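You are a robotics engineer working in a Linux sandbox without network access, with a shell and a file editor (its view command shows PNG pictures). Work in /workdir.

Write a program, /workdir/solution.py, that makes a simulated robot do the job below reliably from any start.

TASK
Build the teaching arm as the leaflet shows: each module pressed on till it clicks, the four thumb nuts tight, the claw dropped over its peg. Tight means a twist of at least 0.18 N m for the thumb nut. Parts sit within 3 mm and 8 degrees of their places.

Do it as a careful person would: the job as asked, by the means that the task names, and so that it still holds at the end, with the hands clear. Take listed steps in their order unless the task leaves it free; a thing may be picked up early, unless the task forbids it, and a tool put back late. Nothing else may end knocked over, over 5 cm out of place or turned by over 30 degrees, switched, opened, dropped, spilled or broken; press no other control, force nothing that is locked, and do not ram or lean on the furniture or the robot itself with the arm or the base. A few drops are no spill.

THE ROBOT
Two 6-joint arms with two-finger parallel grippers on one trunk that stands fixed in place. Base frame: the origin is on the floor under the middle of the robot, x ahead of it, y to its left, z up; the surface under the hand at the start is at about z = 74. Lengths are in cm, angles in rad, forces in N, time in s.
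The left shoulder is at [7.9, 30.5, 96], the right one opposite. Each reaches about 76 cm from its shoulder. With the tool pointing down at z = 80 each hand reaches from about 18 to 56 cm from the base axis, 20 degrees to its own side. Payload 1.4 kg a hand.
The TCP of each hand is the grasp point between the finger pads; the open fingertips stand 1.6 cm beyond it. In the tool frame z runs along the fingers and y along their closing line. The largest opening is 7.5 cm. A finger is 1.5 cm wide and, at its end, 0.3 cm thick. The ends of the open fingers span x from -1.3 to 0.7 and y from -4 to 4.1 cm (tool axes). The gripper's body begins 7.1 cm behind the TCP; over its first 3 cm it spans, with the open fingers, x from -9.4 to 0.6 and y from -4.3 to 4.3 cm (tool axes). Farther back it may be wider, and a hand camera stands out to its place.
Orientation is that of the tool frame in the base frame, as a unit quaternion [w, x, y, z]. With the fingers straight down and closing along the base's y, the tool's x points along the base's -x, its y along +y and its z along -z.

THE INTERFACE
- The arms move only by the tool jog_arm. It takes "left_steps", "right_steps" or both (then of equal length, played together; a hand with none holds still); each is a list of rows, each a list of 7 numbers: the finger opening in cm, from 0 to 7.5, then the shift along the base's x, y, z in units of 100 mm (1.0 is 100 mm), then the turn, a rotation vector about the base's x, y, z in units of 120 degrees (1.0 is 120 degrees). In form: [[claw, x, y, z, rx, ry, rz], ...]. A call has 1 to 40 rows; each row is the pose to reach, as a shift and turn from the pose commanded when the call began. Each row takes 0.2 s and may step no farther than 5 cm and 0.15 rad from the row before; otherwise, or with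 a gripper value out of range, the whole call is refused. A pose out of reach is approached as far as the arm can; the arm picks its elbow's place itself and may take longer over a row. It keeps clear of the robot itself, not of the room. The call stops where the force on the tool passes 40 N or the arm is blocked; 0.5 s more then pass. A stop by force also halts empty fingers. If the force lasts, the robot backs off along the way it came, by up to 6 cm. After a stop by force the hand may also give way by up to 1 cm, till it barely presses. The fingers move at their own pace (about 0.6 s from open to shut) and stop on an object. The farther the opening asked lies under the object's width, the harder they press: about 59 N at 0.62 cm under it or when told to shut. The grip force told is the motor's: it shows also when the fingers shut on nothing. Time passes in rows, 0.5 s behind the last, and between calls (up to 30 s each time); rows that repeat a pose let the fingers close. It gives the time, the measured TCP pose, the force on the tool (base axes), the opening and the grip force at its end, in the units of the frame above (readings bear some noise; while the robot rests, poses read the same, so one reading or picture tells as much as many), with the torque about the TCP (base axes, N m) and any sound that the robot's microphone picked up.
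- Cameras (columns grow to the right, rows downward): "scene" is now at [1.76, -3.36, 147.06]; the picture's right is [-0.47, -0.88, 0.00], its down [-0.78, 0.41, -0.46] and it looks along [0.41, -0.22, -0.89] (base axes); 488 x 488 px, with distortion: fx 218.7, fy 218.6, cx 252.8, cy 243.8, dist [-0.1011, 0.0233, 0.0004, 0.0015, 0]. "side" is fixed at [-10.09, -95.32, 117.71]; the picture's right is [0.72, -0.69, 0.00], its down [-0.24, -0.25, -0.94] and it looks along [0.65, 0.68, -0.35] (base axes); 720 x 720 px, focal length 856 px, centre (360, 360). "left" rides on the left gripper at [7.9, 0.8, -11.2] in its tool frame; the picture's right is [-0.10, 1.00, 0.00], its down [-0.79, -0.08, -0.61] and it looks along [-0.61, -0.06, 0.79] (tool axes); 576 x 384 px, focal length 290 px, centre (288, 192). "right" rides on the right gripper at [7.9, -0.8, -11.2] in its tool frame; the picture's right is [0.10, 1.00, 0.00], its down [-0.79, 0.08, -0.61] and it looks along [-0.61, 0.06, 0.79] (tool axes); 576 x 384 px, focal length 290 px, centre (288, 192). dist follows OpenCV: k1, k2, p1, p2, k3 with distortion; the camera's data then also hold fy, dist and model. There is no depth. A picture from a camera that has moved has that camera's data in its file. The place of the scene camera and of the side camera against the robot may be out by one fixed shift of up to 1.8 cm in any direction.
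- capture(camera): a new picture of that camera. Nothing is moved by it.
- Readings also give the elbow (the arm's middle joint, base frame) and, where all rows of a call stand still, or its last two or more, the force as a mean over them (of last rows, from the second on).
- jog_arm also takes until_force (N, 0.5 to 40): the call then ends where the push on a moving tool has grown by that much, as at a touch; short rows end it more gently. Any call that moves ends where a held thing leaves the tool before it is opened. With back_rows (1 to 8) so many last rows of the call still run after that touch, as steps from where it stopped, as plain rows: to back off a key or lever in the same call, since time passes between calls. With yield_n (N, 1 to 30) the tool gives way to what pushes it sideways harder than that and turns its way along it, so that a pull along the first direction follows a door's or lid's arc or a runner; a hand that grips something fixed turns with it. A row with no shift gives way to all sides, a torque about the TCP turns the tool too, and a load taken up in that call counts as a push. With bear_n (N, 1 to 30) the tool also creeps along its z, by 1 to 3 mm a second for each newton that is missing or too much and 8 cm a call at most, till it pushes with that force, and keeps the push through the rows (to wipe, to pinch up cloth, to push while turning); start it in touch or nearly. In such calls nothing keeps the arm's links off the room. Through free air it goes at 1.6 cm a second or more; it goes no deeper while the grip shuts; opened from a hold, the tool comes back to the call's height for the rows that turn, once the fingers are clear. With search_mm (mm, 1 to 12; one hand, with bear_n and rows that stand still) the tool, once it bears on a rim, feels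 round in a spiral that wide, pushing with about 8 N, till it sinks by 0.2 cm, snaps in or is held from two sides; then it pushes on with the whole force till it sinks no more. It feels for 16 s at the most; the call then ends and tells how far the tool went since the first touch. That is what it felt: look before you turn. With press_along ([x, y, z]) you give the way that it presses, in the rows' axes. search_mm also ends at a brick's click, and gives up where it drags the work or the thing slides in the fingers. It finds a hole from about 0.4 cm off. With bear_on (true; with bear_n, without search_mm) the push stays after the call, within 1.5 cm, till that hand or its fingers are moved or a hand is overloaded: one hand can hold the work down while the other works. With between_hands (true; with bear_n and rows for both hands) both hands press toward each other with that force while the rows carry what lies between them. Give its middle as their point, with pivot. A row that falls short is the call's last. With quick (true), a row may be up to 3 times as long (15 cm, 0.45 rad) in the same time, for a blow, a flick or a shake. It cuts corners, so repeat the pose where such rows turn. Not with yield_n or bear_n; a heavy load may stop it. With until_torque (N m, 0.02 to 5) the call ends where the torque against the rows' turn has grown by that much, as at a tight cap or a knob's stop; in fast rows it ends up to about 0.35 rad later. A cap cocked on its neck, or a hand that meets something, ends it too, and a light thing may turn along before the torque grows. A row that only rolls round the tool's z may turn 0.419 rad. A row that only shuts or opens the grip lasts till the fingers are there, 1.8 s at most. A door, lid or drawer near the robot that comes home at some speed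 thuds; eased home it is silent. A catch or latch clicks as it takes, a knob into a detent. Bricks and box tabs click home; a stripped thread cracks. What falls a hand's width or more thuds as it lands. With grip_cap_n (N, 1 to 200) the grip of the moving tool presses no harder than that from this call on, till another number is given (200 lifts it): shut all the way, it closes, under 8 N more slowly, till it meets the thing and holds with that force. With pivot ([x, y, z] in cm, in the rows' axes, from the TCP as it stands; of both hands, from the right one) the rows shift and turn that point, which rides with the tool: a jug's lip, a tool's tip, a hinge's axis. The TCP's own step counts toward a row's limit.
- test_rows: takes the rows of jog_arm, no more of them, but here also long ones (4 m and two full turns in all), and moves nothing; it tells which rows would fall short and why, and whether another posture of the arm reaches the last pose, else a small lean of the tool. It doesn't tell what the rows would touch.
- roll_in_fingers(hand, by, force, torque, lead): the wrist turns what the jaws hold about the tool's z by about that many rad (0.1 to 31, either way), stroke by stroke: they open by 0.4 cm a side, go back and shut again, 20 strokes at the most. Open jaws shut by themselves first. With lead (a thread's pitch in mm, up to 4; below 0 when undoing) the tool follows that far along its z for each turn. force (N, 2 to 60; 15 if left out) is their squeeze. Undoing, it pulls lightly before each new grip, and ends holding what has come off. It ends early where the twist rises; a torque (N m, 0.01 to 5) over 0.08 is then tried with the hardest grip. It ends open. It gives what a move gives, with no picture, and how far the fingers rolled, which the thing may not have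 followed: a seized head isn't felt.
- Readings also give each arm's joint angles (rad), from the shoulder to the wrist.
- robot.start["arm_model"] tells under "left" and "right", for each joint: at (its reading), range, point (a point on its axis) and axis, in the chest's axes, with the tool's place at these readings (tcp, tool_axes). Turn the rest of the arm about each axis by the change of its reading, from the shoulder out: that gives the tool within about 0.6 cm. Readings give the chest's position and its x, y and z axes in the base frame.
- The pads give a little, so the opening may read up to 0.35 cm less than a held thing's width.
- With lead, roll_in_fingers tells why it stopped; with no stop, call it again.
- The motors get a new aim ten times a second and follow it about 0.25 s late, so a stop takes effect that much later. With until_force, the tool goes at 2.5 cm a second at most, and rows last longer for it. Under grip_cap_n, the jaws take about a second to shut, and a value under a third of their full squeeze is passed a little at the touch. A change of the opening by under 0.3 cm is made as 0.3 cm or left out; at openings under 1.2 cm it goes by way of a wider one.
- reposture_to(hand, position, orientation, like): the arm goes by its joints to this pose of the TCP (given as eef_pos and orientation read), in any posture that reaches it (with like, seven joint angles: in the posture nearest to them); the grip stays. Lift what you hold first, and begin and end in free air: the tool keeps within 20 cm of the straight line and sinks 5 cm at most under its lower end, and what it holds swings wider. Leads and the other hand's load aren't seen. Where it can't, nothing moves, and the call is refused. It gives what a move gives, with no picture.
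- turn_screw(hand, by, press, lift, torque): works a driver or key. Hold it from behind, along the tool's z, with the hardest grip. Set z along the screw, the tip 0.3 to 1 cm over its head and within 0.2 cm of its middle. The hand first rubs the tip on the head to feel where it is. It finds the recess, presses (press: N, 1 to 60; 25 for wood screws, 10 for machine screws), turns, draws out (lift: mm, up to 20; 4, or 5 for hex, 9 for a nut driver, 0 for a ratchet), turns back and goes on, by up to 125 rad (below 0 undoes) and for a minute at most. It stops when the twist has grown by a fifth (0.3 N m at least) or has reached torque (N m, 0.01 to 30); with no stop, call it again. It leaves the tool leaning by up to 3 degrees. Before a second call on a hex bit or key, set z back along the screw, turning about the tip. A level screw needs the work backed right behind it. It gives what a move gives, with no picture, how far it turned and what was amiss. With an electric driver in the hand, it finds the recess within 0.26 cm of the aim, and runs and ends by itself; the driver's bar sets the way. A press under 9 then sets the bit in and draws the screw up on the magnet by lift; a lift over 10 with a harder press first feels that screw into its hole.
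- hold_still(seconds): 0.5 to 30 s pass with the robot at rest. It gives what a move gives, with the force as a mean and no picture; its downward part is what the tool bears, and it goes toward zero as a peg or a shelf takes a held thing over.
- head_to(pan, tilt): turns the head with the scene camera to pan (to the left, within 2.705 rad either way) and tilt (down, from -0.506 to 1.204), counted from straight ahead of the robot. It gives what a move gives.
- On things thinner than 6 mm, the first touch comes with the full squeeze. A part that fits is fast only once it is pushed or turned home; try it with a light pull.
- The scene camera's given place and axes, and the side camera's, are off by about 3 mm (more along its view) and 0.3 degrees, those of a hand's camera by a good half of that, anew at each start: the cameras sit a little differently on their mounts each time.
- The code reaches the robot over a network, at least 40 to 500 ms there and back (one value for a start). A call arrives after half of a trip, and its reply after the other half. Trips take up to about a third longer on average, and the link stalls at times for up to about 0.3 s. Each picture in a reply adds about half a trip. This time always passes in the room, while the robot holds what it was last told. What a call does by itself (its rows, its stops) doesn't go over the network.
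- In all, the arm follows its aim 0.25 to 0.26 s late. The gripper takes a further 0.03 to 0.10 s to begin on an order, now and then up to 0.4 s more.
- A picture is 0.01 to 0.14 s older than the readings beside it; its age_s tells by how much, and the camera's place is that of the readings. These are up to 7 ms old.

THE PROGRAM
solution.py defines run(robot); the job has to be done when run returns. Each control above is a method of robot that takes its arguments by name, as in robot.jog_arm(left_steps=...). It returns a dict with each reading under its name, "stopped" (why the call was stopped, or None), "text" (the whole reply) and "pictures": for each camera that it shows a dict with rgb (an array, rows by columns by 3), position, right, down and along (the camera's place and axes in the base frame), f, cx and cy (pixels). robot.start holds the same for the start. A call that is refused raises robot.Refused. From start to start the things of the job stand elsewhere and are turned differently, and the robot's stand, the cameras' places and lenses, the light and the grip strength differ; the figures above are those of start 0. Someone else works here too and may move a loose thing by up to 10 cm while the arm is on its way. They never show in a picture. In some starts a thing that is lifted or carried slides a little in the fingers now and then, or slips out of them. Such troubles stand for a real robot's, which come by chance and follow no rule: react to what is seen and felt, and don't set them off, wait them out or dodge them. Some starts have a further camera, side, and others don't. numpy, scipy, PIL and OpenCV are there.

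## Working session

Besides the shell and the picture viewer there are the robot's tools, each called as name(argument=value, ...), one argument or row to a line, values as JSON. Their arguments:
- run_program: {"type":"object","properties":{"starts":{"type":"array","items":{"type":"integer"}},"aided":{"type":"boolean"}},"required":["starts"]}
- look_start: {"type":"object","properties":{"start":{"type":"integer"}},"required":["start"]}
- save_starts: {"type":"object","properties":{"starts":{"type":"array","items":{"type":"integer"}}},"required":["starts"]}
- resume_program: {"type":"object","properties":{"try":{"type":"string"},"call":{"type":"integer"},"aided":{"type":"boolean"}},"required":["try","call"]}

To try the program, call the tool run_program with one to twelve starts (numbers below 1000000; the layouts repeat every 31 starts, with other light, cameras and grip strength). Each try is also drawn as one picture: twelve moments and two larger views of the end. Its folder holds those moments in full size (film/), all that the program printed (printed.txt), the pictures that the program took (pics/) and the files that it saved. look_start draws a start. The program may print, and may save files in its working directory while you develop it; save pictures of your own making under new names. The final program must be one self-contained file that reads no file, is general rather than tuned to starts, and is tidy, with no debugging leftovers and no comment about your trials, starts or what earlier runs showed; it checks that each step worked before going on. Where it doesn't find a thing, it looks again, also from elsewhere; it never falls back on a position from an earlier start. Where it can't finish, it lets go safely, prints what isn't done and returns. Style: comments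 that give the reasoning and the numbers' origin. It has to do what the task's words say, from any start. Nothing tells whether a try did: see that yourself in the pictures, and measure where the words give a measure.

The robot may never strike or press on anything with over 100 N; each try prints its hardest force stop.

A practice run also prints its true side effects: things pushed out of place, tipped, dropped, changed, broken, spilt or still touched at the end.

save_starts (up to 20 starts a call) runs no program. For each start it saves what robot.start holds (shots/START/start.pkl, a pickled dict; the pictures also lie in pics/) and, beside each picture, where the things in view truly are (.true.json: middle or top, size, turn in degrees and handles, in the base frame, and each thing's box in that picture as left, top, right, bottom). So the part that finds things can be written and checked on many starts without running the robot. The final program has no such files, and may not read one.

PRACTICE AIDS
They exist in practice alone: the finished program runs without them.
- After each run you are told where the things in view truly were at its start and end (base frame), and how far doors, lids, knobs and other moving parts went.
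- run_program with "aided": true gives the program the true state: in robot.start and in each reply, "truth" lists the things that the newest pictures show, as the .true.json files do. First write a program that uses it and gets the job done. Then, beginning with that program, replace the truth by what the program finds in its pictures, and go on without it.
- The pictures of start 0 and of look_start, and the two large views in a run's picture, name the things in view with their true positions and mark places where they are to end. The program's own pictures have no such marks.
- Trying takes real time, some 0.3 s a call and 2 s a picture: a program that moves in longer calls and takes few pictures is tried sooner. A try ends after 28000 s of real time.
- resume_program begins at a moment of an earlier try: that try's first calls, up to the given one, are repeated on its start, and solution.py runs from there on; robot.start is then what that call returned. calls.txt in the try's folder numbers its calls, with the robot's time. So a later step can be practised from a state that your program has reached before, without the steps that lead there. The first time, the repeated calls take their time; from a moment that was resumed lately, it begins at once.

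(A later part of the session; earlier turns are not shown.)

```bash
cd /workdir; ls; wc -l src/* dev/*.py solution.py; cat dev/mk.py dev/m_full.py dev/rec.py
```

```text
dev
old
pics
runs
shots
solution.py
src
start0
v
   265 src/a_geometry.py
    74 src/b_shapes.py
   213 src/c_vision.py
   196 src/d_belief.py
   273 src/e_arm.py
   304 src/f_world.py
   338 src/g_plan.py
   574 src/h_job.py
    11 dev/an2.py
    18 dev/an3.py
    11 dev/an4.py
    25 dev/arm.py
    51 dev/ba0.py
    30 dev/ba1.py
    70 dev/ba2.py
    14 dev/brief.py
    28 dev/col.py
    23 dev/col2.py
    23 dev/comp.py
    96 dev/core.py
     8 dev/fr.py
    62 dev/kin.py
     9 dev/kk.py
    14 dev/lagan.py
    11 dev/lay.py
     7 dev/leaf.py
  2295 dev/lib.py
    46 dev/m_common.py
    44 dev/m_e1.py
    33 dev/m_e2.py
    14 dev/m_e3.py
    27 dev/m_e4.py
    51 dev/m_e5.py
     3 dev/m_full.py
    13 dev/m_survey.py
     7 dev/mk.py
     9 dev/ovs.py
    20 dev/q1.py
    57 dev/rec.py
    59 dev/shapes.py
     7 dev/showcalls.py
     9 dev/sv_sum.py
    13 dev/t1.py
    10 dev/t_plan.py
    17 dev/t_survey.py
    29 dev/tools.py
   138 dev/vis.py
    12 dev/vw.py
  2299 solution.py
  7960 total
# builds solution.py for practice: library + recorder + a main file
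import sys,glob
parts=[open(f).read() for f in sorted(glob.glob('/workdir/src/[a-z]_*.py'))]
lib=''.join(parts)+'\n'+open('/workdir/dev/rec.py').read()
open('/workdir/dev/lib.py','w').write(lib)
if len(sys.argv)>1:
    open('/workdir/solution.py','w').write(lib+'\n'+'\n'.join(open(f).read() for f in sys.argv[1:]))
@guarded
def run(robot):
    Job(robot).run()
import pickle, time, sys, traceback, io, os
class Recorder:
    """logs every call and reply (pictures by number)"""
    def __init__(s,robot,n=0):
        s.r=robot; s.start=robot.start; s.Refused=robot.Refused; s.n=n; s.f=open('calls.pkl','wb'); s.clock=robot.start.get('clock',0)
        pickle.dump(dict(robot.start),s.f); s.truth=robot.start.get('truth')
    def __getattr__(s,name):
        if name.startswith('__'): raise AttributeError(name)
        fn=getattr(s.r,name)
        def call(**kw):
            t=time.time(); r=fn(**kw); s.n+=1; s.clock=r.get('clock',s.clock); s.truth=r.get('truth',s.truth)
            d=dict(r)
            if 'pictures' in d: d['pictures']={k:{a:(b if a!='rgb' else cv2.imencode('.png',b,[cv2.IMWRITE_PNG_COMPRESSION,1])[1]) for a,b in v.items()} for k,v in d['pictures'].items()}
            pickle.dump((s.n,name,kw,d,time.time()-t),s.f); s.f.flush(); return r
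        return call
class _P(pickle.Pickler):
    def persistent_id(s,o):
        if isinstance(o,type) and globals().get(o.__name__) is o: return ('cls',o.__name__)
        if type(o).__name__ in('Recorder','Replay'): return ('robot',)
        if isinstance(o,Shape):
            for k,v in SHAPES.items():
                if v is o: return ('shape',k)
        if isinstance(o,Part): return ('part',o.name)
        if isinstance(o,(Edges,View,Evidence)): return ('none',)
def dump(o,path):
    with open(path,'wb') as f: _P(f).dump(o)
def undump(path,robot=None):
    class U(pickle.Unpickler):
        def persistent_load(s,p): return {'cls':lambda:globals()[p[1]],'robot':lambda:robot,'shape':lambda:SHAPES[p[1]],'part':lambda:[x for x in PARTS if x.name==p[1]][0],'none':lambda:None}[p[0]]()
    return U(open(path,'rb')).load()
ROBOT=None; _LOG=None
np.set_printoptions(precision=2,suppress=True,linewidth=220)
def log(*a):
    if a==("",): return
    global _LOG
    if ROBOT is None: return
    if _LOG is None: _LOG=open('log.txt','w')
    print(f'[{ROBOT.n} {ROBOT.clock:.0f}s]',*a,file=_LOG,flush=True)
def fmt(step): return '(%.2f %.2f %.2f|%.1f %.1f %.1f)'%(*step[:3],*(np.asarray(step[3:])/DEG))
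def snap(world,arm,view,supports):
    if ROBOT is None: return
    log('look',' '.join(f'{t.name}:{x:.2f}' for t,x in supports.items()))
    """overlay picture for debugging"""
    os.makedirs('ov',exist_ok=True); k=2
    im=cv2.resize(view.rgb.astype('u1'),None,fx=k,fy=k,interpolation=cv2.INTER_CUBIC); Ci=inv(arm.camera.pose)
    for t,e in world.edges.items():
        for p,h in zip((view.project(move(Ci@t.pose,e.points))+.5)*k-.5,e.hit):
            if abs(p).max()<5000: cv2.circle(im,tuple(np.round(p*8).astype(int)),7,(0,255,0) if h>.5 else (255,0,0),-1,cv2.LINE_AA,3)
    cv2.imwrite(f'ov/{getattr(view,"n",ROBOT.n)}.jpg',im[::-1,::-1,::-1],[cv2.IMWRITE_JPEG_QUALITY,85])
def guarded(fn):
    def run(robot):
        global ROBOT; ROBOT=Recorder(robot); t=time.time()
        try: fn(ROBOT)
        except BaseException as e:
            log(traceback.format_exc()); print('EXC',repr(e)[:100])
        log('real',round(time.time()-t),'cpu',round(time.process_time()))
    return run
```

```bash
cd /workdir/src; cat a_geometry.py; cut -c1-200 b_shapes.py
```

```text
import collections
import itertools

import cv2
import numpy as np
from scipy.spatial import ConvexHull

DEG = np.pi / 180
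UP = np.array([0., 0., 1.])
TABLE_Z = 74.0


# ---------------------------------------------------------------- geometry

def unit(v):
    return v / (np.linalg.norm(v, axis=-1, keepdims=True) + 1e-12)


def cross_matrix(v):
    return np.array([[0, -v[2], v[1]], [v[2], 0, -v[0]], [-v[1], v[0], 0]])


def turn(vector):
    return cv2.Rodrigues(np.array(vector, float))[0]


def turn_of(rotation):
    return cv2.Rodrigues(np.ascontiguousarray(rotation, float))[0].ravel()


def about(axis, angle):
    """Rotations about one coordinate axis, for an angle or an array of them."""
    i, j = (axis + 1) % 3, (axis + 2) % 3
    R = np.zeros(np.shape(angle) + (3, 3))
    R[..., axis, axis] = 1
    R[..., i, i] = R[..., j, j] = np.cos(angle)
    R[..., j, i] = np.sin(angle)
    R[..., i, j] = -np.sin(angle)
    return R


def pose(place=(0, 0, 0), R=None, yaw=0.):
    """A 4 x 4 pose; places and rotations may be stacked."""
    R = about(2, yaw) if R is None else R
    T = np.zeros(np.broadcast_shapes(np.shape(place)[:-1], R.shape[:-2]) + (4, 4))
    T[..., :3, :3], T[..., :3, 3], T[..., 3, 3] = R, place, 1
    return T


def inv(T):
    return np.linalg.inv(T)


def move(T, points):
    return np.asarray(points, float) @ T[:3, :3].T + T[:3, 3]


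def move_each(poses, points):
    return points @ poses[:, :3, :3].transpose(0, 2, 1) + poses[:, None, :3, 3]


def nudged(T, step):
    """T shifted by step[:3] and turned about its own origin by step[3:] (outer axes)."""
    return pose(T[:3, 3] + step[:3], turn(step[3:]) @ T[:3, :3])


def step_between(A, B):
    return np.r_[B[:3, 3] - A[:3, 3], turn_of(B[:3, :3] @ A[:3, :3].T)]


def raised(T, height):
    return pose(UP * height) @ T


def yaw_of(T):
    return np.arctan2(T[1, 0], T[0, 0])


def lean_of(T):
    return np.arccos(np.clip(T[2, 2], -1, 1))


def nearest_rotation(M):
    U, _, V = np.linalg.svd(M)
    return U @ V


# ---------------------------------------------------------------- solids

(ANY, TABLE, BLACK, SLATE, GREY, WHITE, ORANGE, GOLD, GREEN, RED, BLUE, ALU, STEEL,
 FINGER) = range(14)
CUBE = np.array(list(itertools.product((-1., 1.), repeat=3)))
SIDES = (-1, 1)


def span(middle, length):
    return middle - length / 2, middle + length / 2


def box(colour, x, y, z, yaw=0.):
    """Each extent is a (from, to) pair, or a length that is centred on the origin."""
    ends = np.array([span(0, e) if np.isscalar(e) else e for e in (x, y, z)], float)
    return ends.mean(1), (ends[:, 1] - ends[:, 0]) / 2, about(2, yaw), False, colour


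def rod(colour, diameter, x, y, z):
    """A cylinder along the axis whose extent is a (from, to) pair."""
    axis = [np.isscalar(e) for e in (x, y, z)].index(False)
    start, end = (x, y, z)[axis]
    half = np.array([diameter, diameter, abs(end - start)]) / 2
    middle = np.array([np.mean(e) for e in (x, y, z)])
    return middle, half, np.roll(np.eye(3), axis + 1, 0), True, colour


class Shape:
    """A union of coloured boxes and cylinders."""

    def __init__(self, solids):
        self.solids = solids
        self.centre, self.half, self.axes, self.round, self.colour = map(np.array, zip(*solids))
        corners = CUBE * self.half[:, None] @ self.axes.transpose(0, 2, 1) + self.centre[:, None]
        self.low, self.high = corners.min((0, 1)), corners.max((0, 1))
        self.middle = (self.low + self.high) / 2
        self.radius = np.linalg.norm(self.high - self.low) / 2
        self._skin = None

    def placed(self, T):
        return [(move(T, c), h, T[:3, :3] @ R, *rest) for c, h, R, *rest in self.solids]

    def distance(self, points):
        """Signed distance of the points from the surface."""
        local = (points - self.centre[:, None]) @ self.axes
        radial = np.linalg.norm(local[self.round, :, :2], axis=2)
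        local[self.round, :, 0] = radial
        local[self.round, :, 1] = 0
        beyond = np.abs(local) - self.half[:, None]
        return (np.linalg.norm(np.maximum(beyond, 0), axis=2) + np.minimum(beyond.max(2), 0)).min(0)

    def cast(self, eye, rays):
        """Ray parameter, colour and normal at the first hit of each ray."""
        o = np.einsum('mji,mj->mi', self.axes, eye - self.centre)[:, :, None].astype('f4')
        d = (self.axes.transpose(0, 2, 1) @ rays.T).astype('f4') + 1e-9
        half = self.half[:, :, None].astype('f4')
        middle, width = -o / d, np.abs(half / d)
        near, far = middle - width, middle + width
        r = self.round
        if r.any():
            a = d[r, 0] ** 2 + d[r, 1] ** 2
            b = -(o[r, 0] * d[r, 0] + o[r, 1] * d[r, 1]) / a
            c = (half[r, 0] ** 2 - (o[r, 0] + b * d[r, 0]) ** 2 - (o[r, 1] + b * d[r, 1]) ** 2) / a
            root = np.sign(c) * np.sqrt(np.abs(c))
            near[r, 0] = near[r, 1] = b - root
            far[r, 0] = far[r, 1] = b + root
        t = near.max(1)
        t[(t > far.min(1)) | (t < 0)] = np.inf
        solid, ray = t.argmin(0), np.arange(len(rays))
        t, face = t[solid, ray], near[solid, :, ray].argmax(1)
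        normal = np.zeros((len(rays), 3))
        normal[ray, face] = -np.sign(d[solid, face, ray])
        wall = r[solid] & (face < 2) & np.isfinite(t)
        s = solid[wall]
        normal[wall, :2] = unit(o[s, :2, 0] + t[wall, None] * d[s, :2, ray[wall]])
        return t, self.colour[solid], np.einsum('nij,nj->ni', self.axes[solid], normal)

    def outline(self, eye, spacing):
        """Points and directions along the edges and rims that face the eye."""
        points, directions = [], []
        for centre, half, axes, is_round, _ in self.solids:
            e = axes.T @ (eye - centre)
            found, lines = [], []
            if is_round:
                count = max(8, int(2 * np.pi * half[0] / spacing))
                ring = about(2, np.arange(count) * 2 * np.pi / count)
                for end in SIDES:
                    seen = (end * e[2] > half[2]) | (ring[:, :, 0] @ e > half[0])
                    if half[2] > .03 or end * e[2] > 0:
                        found.append((ring[seen, :, 0] + end * UP, ring[seen, :, 1]))
                off_axis = np.hypot(e[0], e[1])
                if off_axis > 1.05 * half[0]:
                    for side in SIDES:
                        angle = np.arctan2(e[1], e[0]) + side * np.arccos(half[0] / off_axis)
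                        lines.append((2, about(2, angle)[:, 0]))
            else:
                for axis, a, b in itertools.product(range(3), SIDES, SIDES):
                    i, j = (axis + 1) % 3, (axis + 2) % 3
                    doubled = (half[i] < .03 and a * e[i] < 0) or (half[j] < .03 and b * e[j] < 0)
                    if (a * e[i] > half[i] or b * e[j] > half[j]) and not doubled:
                        lines.append((axis, np.roll([0., a, b], axis)))
            for axis, through in lines:
                count = int(2 * half[axis] / spacing + .5)
                along = np.tile(np.eye(3)[axis], (count, 1))
                found.append((through + along * (2 * np.arange(count)[:, None] + 1 - count)
                              / max(count, 1), along))
            for spots, along in found:
                points.append(centre + spots * half @ axes.T)
                directions.append(along @ axes.T)
        return np.vstack(points), np.vstack(directions)

    def skin(self):
        """Points on the outer surface: places, normals, colours and the area of each."""
        if self._skin is None:
            spacing = .16 * self.radius ** .85
            patches = []
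            for centre, half, axes, is_round, colour in self.solids:
                ticks = [np.linspace(-1, 1, n) * (h - .08) if n > 1 else np.zeros(1)
                         for h, n in zip(half, (2 * half / spacing + 1).astype(int))]
                faces = []
                for axis, side in itertools.product([2] if is_round else range(3), SIDES):
                    grid = [[side * half[i]] if i == axis else ticks[i] for i in range(3)]
                    spots = np.array(list(itertools.product(*grid)))
                    area = 4 * half.prod() / half[axis] / len(spots)
                    if is_round:
                        spots = spots[np.hypot(spots[:, 0], spots[:, 1]) < half[0]]
                    faces.append((spots, side * np.eye(3)[axis], area))
                count = max(6, 3 * len(ticks[0])) if is_round else 0
                for out in about(2, np.arange(count) * 2 * np.pi / max(count, 1))[:, :, 0]:
                    faces.append((out * half[0] + np.outer(ticks[2], UP), out,
                                  4 * np.pi * half[0] * half[2] / count / len(ticks[2])))
                for spots, normal, area in faces:
                    patches += [(centre + axes @ s, axes @ normal, colour, area) for s in spots]
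            places, normals, colours, areas = map(np.array, zip(*patches))
            outer = self.distance(places + .05 * normals) > .03
            self._skin = places[outer], normals[outer], colours[outer], areas[outer]
        return self._skin


class Wedge:
    """A stretch of a finger: the convex hull of two rectangular sections."""

    def __init__(self, first, second):
        self.ends = np.array([first, second], float)
        corners = self.ends.reshape(-1, 3)
        self.planes = np.unique(ConvexHull(corners).equations.round(6), axis=0)
        self.middle = corners.mean(0)
        self.radius = np.linalg.norm(corners - self.middle, axis=1).max()

    def cast(self, eye, rays):
        slope = rays @ self.planes[:, :3].T + 1e-12
        t = -(self.planes[:, :3] @ eye + self.planes[:, 3]) / slope
        near = np.where(slope < 0, t, -np.inf)
        face, far = near.argmax(1), np.where(slope > 0, t, np.inf).min(1)
        t = near.max(1)
        t[(t > far) | (t < 0)] = np.inf
        return t, np.full(len(rays), FINGER), self.planes[face, :3]


def cast(items, rays, table):
    """Depth, colour, normal and item index that each ray meets (all in camera axes)."""
    depth = (table[:3, 2] @ table[:3, 3]) / (rays @ table[:3, 2] + 1e-12)
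    depth[depth < 0] = np.inf
    colour = np.where(depth < 200, TABLE, ANY)
    normal = np.tile(table[:3, 2], (len(rays), 1))
    item = np.full(len(rays), -1)
    heading = unit(rays)
    for k, (shape, T) in enumerate(items):
        middle = move(T, shape.middle)
        along = heading @ middle
        near = (middle @ middle - along ** 2 < shape.radius ** 2) & (along > -shape.radius)
        if near.any():
            i = np.flatnonzero(near)
            t, c, n = shape.cast(-T[:3, 3] @ T[:3, :3], rays[i] @ T[:3, :3])
            hit = np.isfinite(t) & (t < depth[i] + 1e-3)
            i = i[hit]
            depth[i], colour[i], normal[i], item[i] = t[hit], c[hit], n[hit] @ T[:3, :3].T, k
    return depth, colour, normal, item


# ---------------------------------------------------------------- the kit's shapes
# Sizes are in cm, measured in hand-camera pictures of the kit. Each shape has its origin in the
# middle of its underside (under its socket, if it has one) and its x along the base's when fitted.

BASE_TOP, TRAY_TOP, STAND_TOP = 1.385, .8, 1.4
STUDS = [(x, y) for y in (3.6, -3.6) for x in (-8.7, .3)]       # those far from the robot first
LEAFLET_SLOPE = 1.08


def seat_wall(x, y, length, width):
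    """The low white wall around a module's seat on the base."""
    thick, z = .29, (BASE_TOP, 1.87)
    return ([box(WHITE, span(x, length), span(y + s * (width - thick) / 2, thick), z) for s in SIDES]
            + [box(WHITE, span(x + s * (length - thick) / 2, thick), span(y, width), z) for s in SIDES])


def claw_link(side, start, end):
    dx, dy = np.subtract(end, start)
    x, y = np.add(start, end) / 2
    return box(GREY, span(x, np.hypot(dx, dy)), span(side * y, .59), (.02, 1.13),
               side * np.arctan2(dy, dx))


SHAPES = {kind: Shape(solids) for kind, solids in {
    'base': [box(SLATE, 21.76, 13., (.77, BASE_TOP)),
             *[rod(STEEL, .56, x, y, (BASE_TOP, 5.6)) for x, y in STUDS],
             *[rod(ALU, .56, x, y, (5.6, 6.38)) for x, y in STUDS],
             *seat_wall(-4.21, 0, 4.65, 2.67), *seat_wall(6.79, -3.79, 6.29, 3.69),
             *seat_wall(6.79, 3.02, 6.27, 4.67),
             *[rod(BLACK, 3.17, a * 9.48, b * 5.08, (0, .15)) for a in SIDES for b in SIDES]],
    'battery': [box(BLUE, 5.52, 2.93, (0, 1.78))],
    'board': [box(BLACK, 5.48, 3.91, (0, 1.35)), box(GREEN, 5.28, 3.7, (1.35, 1.44)),
              box(WHITE, span(1.39, 1.38), 2.37, (1.44, 1.71)),
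              box(GOLD, span(1.39, .43), 1.55, (1.71, 2.34)),
              box(BLACK, span(-1.28, 1.36), span(-.08, 1.36), (1.44, 1.56)),
              box(WHITE, span(-1.31, 2.2), span(1.4, .59), (1.44, 1.62))],
    'radio': [box(RED, 1.35, 2.34, (0, 1.93)), box(ALU, .83, 1.66, (1.93, 1.97))],
    'servo': [box(BLACK, 3.92, 1.93, (0, 1.11)), box(STEEL, 3.92, 1.93, (1.11, 2.29)),
              box(BLACK, 3.92, 1.93, (2.29, 3.5)), rod(WHITE, 1.48, 0, 0, (3.5, 4.42)),
              box(GOLD, .97, .55, (4.42, 5.22))],
    'spacer': [rod(ALU, 1.39, 0, 0, (0, 3.77)), rod(BLACK, .63, 0, 0, (-.01, 3.78))],
    'nut': [rod(GOLD, 2.58, 0, 0, (0, 1.235)), rod(ANY, .6, 0, 0, (-.01, 1.245))],
    'deck': [box(ORANGE, 11.08, 5.2, (0, .54)),
             *[box(ORANGE, span(s * 4.5, 2.18), 9.37, (0, .54)) for s in SIDES],
             *[rod(ANY, .68, a * 4.5, b * 3.6, (.53, .55)) for a in SIDES for b in SIDES],
             rod(ANY, 1.59, 0, 0, (.53, .55))],
    'disc': [rod(WHITE, 5.18, 0, 0, (0, 1.27)), box(GREY, 1.34, .79, (1.27, 2.16))],
    'shoulder': [box(ORANGE, 4.2, 2.4, (0, .79)), box(BLACK, 4.15, 2.34, (.79, 3.35)),
                 box(GREY, 1.36, .83, (3.35, 4.24)), rod(WHITE, 2.01, 0, (-1.4, 1.4), 2.08)],
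    'upper': [*[box(ORANGE, 2.96, span(s * 1.33, .3), (0, 5.75)) for s in SIDES],
              box(SLATE, 2.74, 2.36, (0, 1.35)), box(GREY, 2.74, 2.36, (4.98, 5.75)),
              box(GREY, 1.34, .84, (5.75, 6.63)),
              *[rod(ANY, 1.05, 0, span(s * 1.33, .32), z) for s in SIDES for z in (2.28, 3.99)]],
    'elbow': [box(BLACK, 3.15, 1.94, (0, 2.66)), box(GREY, 1.36, .83, (2.66, 3.54)),
              rod(WHITE, 1.5, 0, (-1.19, 1.19), 1.68)],
    'forearm': [box(ORANGE, 2.76, 2.38, (0, 1.74)), box(ORANGE, (1.38, 8.94), 1.93, (0, .45)),
                *[box(ORANGE, (1.38, 5.77), span(s * 1.05, .28), (0, 1.74)) for s in SIDES],
                box(GREY, 1.32, .81, (1.74, 2.63)), box(GREY, span(7.49, 1.36), .81, (.45, 1.34))],
    'head': [box(WHITE, 2.18, 2.57, (0, 2.35)), rod(BLACK, 1.25, (1.09, 1.57), 0, 1.57)],
    'claw': [box(BLACK, 2.95, 3.31, (0, 1.97)),
             *[rod(WHITE, 1.39, .49, s * .8, (1.97, 2.19)) for s in SIDES],
             *[claw_link(s, (1.39, 1.31), (3.65, 2.28)) for s in SIDES],
             *[claw_link(s, (3.65, 2.28), (6., 1.41)) for s in SIDES]],
    'tray': [box(WHITE, 19.98, 9.95, (0, .7))],
    'stand': [box(WHITE, 10.35, 7.89, (0, .34)),
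              *[box(WHITE, span(s * 4.5, .8), 7.89, (0, STAND_TOP - .05)) for s in SIDES]],
    'leaflet': [box(WHITE, (.5, 16.), 42., (0, .2)),
                *Shape([box(WHITE, (0, 30.), 41.5, (-.4, 0)), box(ANY, (.8, 29.2), 39.9, (0, .02))])
                .placed(pose((0, 0, .3), about(1, -LEAFLET_SLOPE)))],
}.items()}
# The middle of the disc's top, which is all that tells how it is turned.
DISC_TOP = Shape([box(GREY, 1.34, .79, (1.27, 2.16)), box(WHITE, 2.4, 2.4, (1.2, 1.27))])
```

```bash
cd /workdir/src; cat c_vision.py d_belief.py
```

```text
# ---------------------------------------------------------------- pictures

def colour_features(rgb):
    """Log red/green, log blue/green and log brightness: light and colour cast only shift them."""
    log = np.log(np.asarray(rgb, 'f4') + 10)
    return np.stack([log[..., 0] - log[..., 1], log[..., 2] - log[..., 1], log.mean(-1)], -1)


# Each colour's features less the table's, as they spread in hand pictures of the kit:
# three means, three standard deviations and the correlations 0-1, 0-2 and 1-2.
COLOURS = np.array([
    (0, 0, 0, .5, .5, .8, 0, 0, 0),                                 # anything
    (-.003, .003, -.061, .026, .025, .182, -.05, .09, -.11),        # table
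    (.121, -.064, -1.161, .054, .055, .268, -.62, .40, -.44),       # black
    (.153, -.089, -.493, .026, .027, .167, -.08, -.03, .01),        # slate
    (.141, -.080, -.562, .033, .034, .281, -.36, .24, -.33),        # grey
    (.186, -.175, .240, .028, .026, .197, -.12, -.09, -.06),        # white
    (.755, -.656, -.277, .141, .160, .288, -.53, -.32, .17),        # orange
    (.350, -.898, -.329, .087, .120, .289, -.12, -.12, .15),        # gold
    (-.357, -.561, -.570, .283, .104, .253, -.23, .43, -.16),       # green
    (1.174, -.023, -.882, .137, .089, .277, -.01, -.09, -.04),      # red
    (-.249, .392, -.504, .139, .110, .345, -.51, .41, -.35),        # blue
    (.167, -.139, .048, .036, .041, .195, -.59, .14, -.21),         # aluminium
    (.065, -.021, -.505, .067, .054, .232, -.80, -.24, .21),        # steel
    (.164, -.119, -.783, .031, .033, .215, -.30, .24, -.26),        # finger
])
TINT = COLOURS[:, :3].astype('f4')
WHITEN = np.array([np.linalg.cholesky(np.linalg.inv(
    np.outer(row[:3], row[:3]) * [[1, row[3], row[4]], [row[3], 1, row[5]], [row[4], row[5], 1]]))
    for row in COLOURS[:, 3:]], 'f4')


def misfit(features, colour):
    z = np.einsum('...i,...ij->...j', features - TINT[colour], WHITEN[colour])
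    return (z * z).sum(-1)


def likeness(features, colour):
    """Log likelihood of a colour: zero at four standard deviations, long-tailed for shadows."""
    z = (features - TINT[colour]) @ WHITEN[colour]
    return (6 - 5 * np.log1p((z * z).sum(-1) / 7)).astype('f4')


class View:
    """One hand-camera picture, its colours taken relative to the blue of the table."""

    def __init__(self, picture, table_tint):
        self.rgb = picture['rgb'].astype('f4')
        self.size = np.array(self.rgb.shape[1::-1])
        self.focal = picture['f']
        self.centre = np.array([picture['cx'], picture['cy']]) - .5
        axes = np.array([picture['right'], picture['down'], picture['along']]).T
        self.reported = pose(picture['position'], nearest_rotation(axes))
        self.features = colour_features(cv2.GaussianBlur(self.rgb, (0, 0), .6)) - table_tint

    def project(self, points):
        return points[..., :2] / np.maximum(points[..., 2:], .5) * self.focal + self.centre

    def rays(self, pixels):
        flat = (pixels.reshape(-1, 2) - self.centre) / self.focal
        return np.c_[flat, np.ones(len(flat))]

    def inside(self, pixels, margin=0):
        return ((pixels >= margin) & (pixels < self.size - 1 - margin)).all(-1)


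def sample(image, pixels):
    return cv2.remap(image, pixels.astype('f4'), None, cv2.INTER_LINEAR,
                     borderMode=cv2.BORDER_REPLICATE)


class Edges:
    """The visible edge points of one shape, each with up to three steps in the picture near it."""

    def __init__(self, view, items, k, table, reach):
        self.view, self.count = view, 0
        shape, T = items[k]
        eye = -T[:3, 3] @ T[:3, :3]
        spacing = 4 * max(np.linalg.norm(eye - shape.middle), 8) / view.focal
        points, directions = shape.outline(eye, spacing)
        seen = move(T, points)
        pixels = view.project(seen)
        tangent = view.project(move(T, points + .02 * directions)) - pixels
        keep = (seen[:, 2] > 3) & view.inside(pixels, 4)
        keep &= np.linalg.norm(tangent, axis=1) * seen[:, 2] > .005 * view.focal
        if keep.sum() < 6:
            return
        points, z, pixels, tangent = points[keep], seen[keep, 2:], pixels[keep], unit(tangent[keep])
        normal = tangent[:, ::-1] * [1, -1]

        # Rays to both sides of each point tell whether it shows, and between which colours.
        beside = pixels[:, None] + np.array([[-2.2], [-.4], [.4], [2.2]]) * normal[:, None]
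        depth, colour, facing, item = (a.reshape(len(z), 4, *a.shape[1:])
                                       for a in cast(items, view.rays(beside), table))
        left, right = colour[:, 1], colour[:, 2]
        keep = (depth[:, 1:3] > z - .25).all(1)
        keep &= ((item[:, 1:3] == k) & (depth[:, 1:3] < z + .35)).any(1)
        keep &= ~((item != k) & (depth < z - .3)).any(1)
        keep &= (left != right) | ((facing[:, 1] * facing[:, 2]).sum(1) < .8)
        if keep.sum() < 6:
            return
        self.points, self.pixels, self.normal = points[keep], pixels[keep], normal[keep]
        self.count = len(self.points)
        left, right, colour = left[keep], right[keep], colour[keep]
        vague = np.isin(left, (ANY, STEEL)) | np.isin(right, (ANY, STEEL))
        narrow = (colour[:, 0] != left) | (colour[:, 3] != right)
        self.trust = (np.where(left == right, .25, 1) * np.where(narrow, .4, 1)
                      * np.where(vague, .5, 1))
        self._match(tangent[keep], left, right, vague, reach)

    def _match(self, tangent, left, right, vague, reach):
        """Scores every step along each normal by its strength and the colours to its sides."""
        offsets = np.arange(-reach - 2, reach + 2.1, .5)
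        line = self.pixels[:, None] + offsets[:, None] * self.normal[:, None]
        profile = sum(sample(self.view.rgb, line + s * tangent[:, None]) for s in (-1.2, 0, 1.2))
        rise = (profile[:, 5:-3] - profile[:, 3:-5]) / 3
        strength = np.sqrt(rise.mean(-1) ** 2 + .5 * rise.var(-1))
        features = sample(self.view.features, line)
        fit = 1 / (1 + (misfit(features[:, :-8], left[:, None]) / 45) ** 2)
        fit /= 1 + (misfit(features[:, 8:], right[:, None]) / 45) ** 2
        weight = np.array([2, 2, 1.])
        wanted = (TINT[right] - TINT[left]) * weight
        got = (features[:, 7:-1] - features[:, 1:-7]) * weight
        agreement = np.clip(.2 + 1.3 * (unit(got) * unit(wanted)[:, None]).sum(-1), 0, 1)
        distinct = ~vague & (np.linalg.norm(wanted, axis=1) > .3)
        score = fit * np.where(distinct[:, None], agreement, .6) / (1 + (8 / (strength + .1)) ** 2)
        before, at, after = strength[:, :-2], strength[:, 1:-1], strength[:, 2:]
        score = score[:, 1:-1] * ((at >= before) & (at > after))
        vertex = np.clip(.5 * (before - after) / np.minimum(before - 2 * at + after, -1e-6), -1, 1)
        best = np.argsort(-score, 1)[:, :3]
        self.weights = np.take_along_axis(score, best, 1)
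        self.offsets = np.take_along_axis(offsets[5:-5] + .5 * vertex, best, 1)

    def system(self, T, blur):
        """Residuals, weights and slopes for a step of the shape, given as T in camera axes."""
        seen = move(T, self.points)
        shift = ((self.view.project(seen) - self.pixels) * self.normal).sum(1)
        residuals = self.offsets - shift[:, None]
        weights = self.weights * np.exp(-.5 * (residuals / blur) ** 2)
        total = weights.sum(1)
        self.hit = total / (total + .15)
        lateral = self.normal * self.view.focal / seen[:, 2:]
        slope = np.c_[lateral, -(lateral * seen[:, :2]).sum(1) / seen[:, 2]]
        return ((weights * residuals).sum(1) / (total + 1e-12), self.hit * self.trust,
                np.c_[slope, np.cross(seen - T[:3, 3], slope)])

    def support(self):
        """The share of the expected edges that the picture bears out."""
        return self.hit @ self.trust / self.trust.sum()


class Evidence:
    """How much better each colour explains each pixel than what is known to be there."""

    CELL = 2

    def __init__(self, view, camera, items):
        self.view, self.camera, self.to_camera = view, camera, inv(camera)
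        width, height = view.size
        self.pixels = np.stack(np.meshgrid(np.arange(0, width, self.CELL),
                                           np.arange(0, height, self.CELL)), -1)
        features = view.features[::self.CELL, ::self.CELL]
        self.like = np.stack([likeness(features, c) for c in range(len(TINT))])
        self.like[ANY] = 0
        # Beyond the table's rim anything may show, so nothing counts there.
        blue = cv2.morphologyEx((self.like[TABLE] > 2).astype('u1'), cv2.MORPH_OPEN,
                                np.ones((5, 5)))
        self.on_table = np.zeros_like(blue)
        if blue.any():
            cv2.fillConvexPoly(self.on_table, cv2.convexHull(cv2.findNonZero(blue)), 1)
        self.back = np.maximum(self.like[TABLE], 0)
        self.depth = np.full(self.back.shape, np.inf)
        self.explain(items)

    def explain(self, items):
        """Takes known things (shape, pose in the base frame) out of the running."""
        depth, colour, _, item = (a.reshape(self.back.shape + a.shape[1:]) for a in cast(
            [(s, self.to_camera @ T) for s, T in items], self.view.rays(self.pixels),
            self.to_camera @ pose(UP * TABLE_Z)))
        for c in np.unique(colour[item >= 0]):
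            covered = (colour == c) & (item >= 0)
            grown = cv2.dilate(covered.astype('u1'), np.ones((3, 3))) > 0
            self.back[grown] = np.maximum(self.back, self.like[WHITE if c == ANY else c])[grown]
        self.depth = np.minimum(self.depth, np.where(item >= 0, depth, np.inf))

    def score(self, shape, poses, thinning=1):
        """Per pose: the gain summed over the surface (cm2), the area that shows, that in all."""
        places, normals, colours, areas = (a[::thinning] for a in shape.skin())
        seen = (self.to_camera @ poses).astype('f4')
        eyes = -(seen[:, None, :3, 3] @ seen[:, :3, :3])[:, 0]
        facing = thinning * areas * np.maximum(unit(eyes - shape.middle) @ normals.T, 0)
        x, y, z = np.moveaxis(seen[:, :3, :3] @ places.T.astype('f4') + seen[:, :3, 3:], 1, 0)
        scale = self.view.focal / self.CELL / np.maximum(z, 1)
        u = (x * scale + (self.view.centre[0] / self.CELL + .5)).astype(int)
        v = (y * scale + (self.view.centre[1] / self.CELL + .5)).astype(int)
        rows, columns = self.back.shape
        inside = (u > 0) & (u < columns) & (v > 0) & (v < rows) & (z > 3)
        cell = (v * columns + u) * inside
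        weight = facing * (inside & (self.depth.take(cell) > z - .5) & (colours != ANY))
        gain = self.like.take(cell + colours * self.back.size) - self.back.take(cell)
        return (np.clip(gain, -3, 3) * weight).sum(1), weight.sum(1), facing.sum(1)

    def spots(self, shape, height):
        """Places at this height where some colour of the shape lies unexplained."""
        _, _, colours, areas = shape.skin()
        main = [c for c in set(colours) - {ANY} if areas[colours == c].sum() > .12 * areas.sum()]
        free = (self.like[main].max(0) - self.back > 1.5) & (self.on_table > 0)
        free = cv2.morphologyEx(free.astype('u1'), cv2.MORPH_OPEN, np.ones((2, 2))) > 0
        rays = self.view.rays(self.pixels[free]) @ self.camera[:3, :3].T
        rays = rays[rays[:, 2] < -.2]
        return self.camera[:3, 3] + rays * (height - self.camera[2, 3]) / rays[:, 2:]


# ---------------------------------------------------------------- what is where

class Filter:
    """One Kalman filter over both arms' reading errors and the poses of all things."""

    def __init__(self):
        self.cov = np.zeros((0, 0))
        self.members = []

    def enrol(self, member, spread):
        old = len(self.cov)
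        self.cov = np.pad(self.cov, (0, len(spread)))
        member.index = np.arange(old, len(self.cov))
        self.members.append(member)
        self.loosen(member, spread)

    def loosen(self, member, spread, axes=None):
        """Adds uncertainty, along the member's own axes if these are given."""
        noise = np.diag(np.square(spread))
        if axes is not None:
            both = np.kron(np.eye(2), axes)
            noise = both @ noise @ both.T
        self.cov[np.ix_(member.index, member.index)] += noise

    def fade(self, member, keep, spread):
        """Keeps this share of what was known about the member; the rest becomes fresh doubt."""
        self.cov[member.index] *= keep
        self.cov[:, member.index] *= keep
        self.loosen(member, np.sqrt(1 - keep ** 2) * np.asarray(spread))

    def shift(self, step):
        for member in self.members:
            member.shift(step[member.index])

    def observe(self, slopes, residual, spread):
        innovation = slopes @ self.cov @ slopes.T + np.diag(np.square(spread))
        gain = np.linalg.solve(innovation, slopes @ self.cov).T
        self.shift(gain @ residual)
        self.settle(gain @ slopes @ self.cov)

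    def settle(self, drop):
        self.cov -= drop
        self.cov = (self.cov + self.cov.T) / 2

    def spread(self, slopes):                                                     #DEV
        return np.sqrt(np.maximum(((slopes @ self.cov) * slopes).sum(1), 0))      #DEV
                                                                                  #DEV
    def save(self):
        return self.cov.copy(), [dict(vars(member)) for member in self.members]

    def restore(self, saved):
        """Takes back a guess that the picture did not bear out."""
        self.cov = saved[0].copy()
        for member, state in zip(self.members, saved[1]):
            vars(member).update(state)


class Frame:
    """An uncertain pose within a parent frame (None: the robot's base frame)."""

    def __init__(self, kalman, parent, local, spread):
        self.kalman, self.parent, self.local = kalman, parent, local
        kalman.enrol(self, spread)

    def shift(self, step):
        self.local = nudged(self.local, step)

    @property
    def pose(self):
        return self.parent.pose @ self.local if self.parent else self.local

    def locate(self):
        """The pose in the base frame and its slopes with respect to the filter's state."""
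        T, slopes = (self.parent.locate() if self.parent
                     else (np.eye(4), np.zeros((6, len(self.kalman.cov)))))
        R = T[:3, :3]
        slopes[:3] -= cross_matrix(R @ self.local[:3, 3]) @ slopes[3:]
        slopes[:3, self.index[:3]] += R
        slopes[3:, self.index[3:]] += R
        return T @ self.local, slopes

    def within(self, other):
        """As locate, but in the axes of another frame."""
        return relative(other.locate(), self.locate()) if other else self.locate()

    def attach(self, parent):
        """Rides with a new parent from now on, without moving."""
        self.local, slopes = self.within(parent)
        self.parent = parent
        cov = self.kalman.cov
        cov[self.index] = slopes @ cov
        cov[:, self.index] = cov @ slopes.T

    def insist(self, other, wanted, spread):
        """Feeds in that the pose within the other frame is the wanted one."""
        T, slopes = self.within(other)
        self.kalman.observe(slopes, step_between(T, wanted), spread)


def relative(outer, inner):
    (A, slopes_a), (B, slopes_b) = outer, inner
    slopes = slopes_b - slopes_a
    slopes[:3] += cross_matrix(B[:3, 3] - A[:3, 3]) @ slopes_a[3:]
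    R = A[:3, :3].T
    return inv(A) @ B, np.vstack([R @ slopes[:3], R @ slopes[3:]])


def spread6(across, up, lean, yaw):
    return np.array([across, across, up, lean * DEG, lean * DEG, yaw * DEG])


class Thing(Frame):
    def __init__(self, kalman, name):
        super().__init__(kalman, None, np.eye(4), np.zeros(6))
        self.name, self.kind = name, name.rstrip(' 1234')
        self.shape = SHAPES[self.kind]
        self.found = False
        self.support = 0.

    def chain(self):
        """This thing, the one that it stands on, and so on down."""
        return [self] + (self.parent.chain() if isinstance(self.parent, Thing) else [])

    @property
    def known(self):
        return all(thing.found for thing in self.chain())

    def rest_on(self, parent, local, spread):
        self.parent, self.local, self.found = parent, local, True
        self.kalman.fade(self, 0, spread)


def fit_edges(kalman, view, camera, things, others, ceiling=14.):
    """Pulls the filter's state until the edges of the things lie on those in the picture.

    Returns the step made, the fall in covariance that goes with it, and each thing's edges.
    others() gives what else may hide them, as (shape, pose in the base frame).
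    """
    total, drop = np.zeros(len(kalman.cov)), np.zeros_like(kalman.cov)
    edges = {}
    while True:
        eye = camera.locate()
        to_camera = inv(eye[0])
        placed = [relative(eye, thing.locate()) for thing in things]
        items = [(thing.shape, T) for thing, (T, _) in zip(things, placed)]
        items += [(shape, to_camera @ T) for shape, T in others()]
        table = to_camera @ pose(UP * TABLE_Z)
        edges, slopes, reaches = {}, [], []
        for k, (thing, (T, slope)) in enumerate(zip(things, placed)):
            doubt = np.sqrt(np.maximum(((slope @ (kalman.cov - drop)) * slope).sum(1), 0))
            play = doubt[:3].max() + .5 * thing.shape.radius * doubt[3:].max()
            distance = max(np.linalg.norm(move(T, thing.shape.middle)), 8)
            reach = np.ceil(np.clip(2.5 + 2.5 * play * view.focal / distance, 3, ceiling))
            found = Edges(view, items, k, table, reach)
            if found.count:
                edges[thing] = found
                slopes.append(slope)
                reaches.append(reach)
        if not edges:
            return total, drop, edges
        slopes = np.vstack(slopes)
        spread = kalman.cov @ slopes.T
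        prior = slopes @ spread
        for share in np.geomspace(.6, .25, 5):
            to_camera = inv(camera.pose)
            info, pull = np.zeros_like(prior), np.zeros(len(prior))
            for k, ((thing, found), reach) in enumerate(zip(edges.items(), reaches)):
                T = to_camera @ thing.pose
                blur = share * reach
                residual, weight, slope = found.system(T, blur)
                weighted = slope.T * weight / (1.3 * blur) ** 2
                # Blur and bevels bias all edges of a thing alike, which caps what they can tell.
                distance = np.linalg.norm(T[:3, 3])
                ray = T[:3, 3] / distance
                floor = np.diag([(.25 * distance / view.focal) ** 2] * 3
                                + [(distance / view.focal * .3 / thing.shape.radius) ** 2] * 3)
                floor[:3, :3] += np.outer(ray, ray) * (
                    .2 * distance ** 2 / view.focal / thing.shape.radius) ** 2
                damping = np.linalg.inv(np.eye(6) + weighted @ slope @ floor)
                rows = slice(6 * k, 6 * k + 6)
                info[rows, rows] = damping @ weighted @ slope
                pull[rows] = damping @ weighted @ residual
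            gain = spread @ np.linalg.inv(np.eye(len(prior)) + info @ prior)
            step = gain @ (pull + info @ (slopes @ total))
            kalman.shift(step - total)
            total = step
        drop = gain @ info @ spread.T
        if max(reaches) <= 4:
            break
        ceiling = max(4., np.ceil(max(reaches) / 2))
    to_camera = inv(camera.pose)
    for thing, found in edges.items():
        found.system(to_camera @ thing.pose, 1.)
    return total, drop, edges
```

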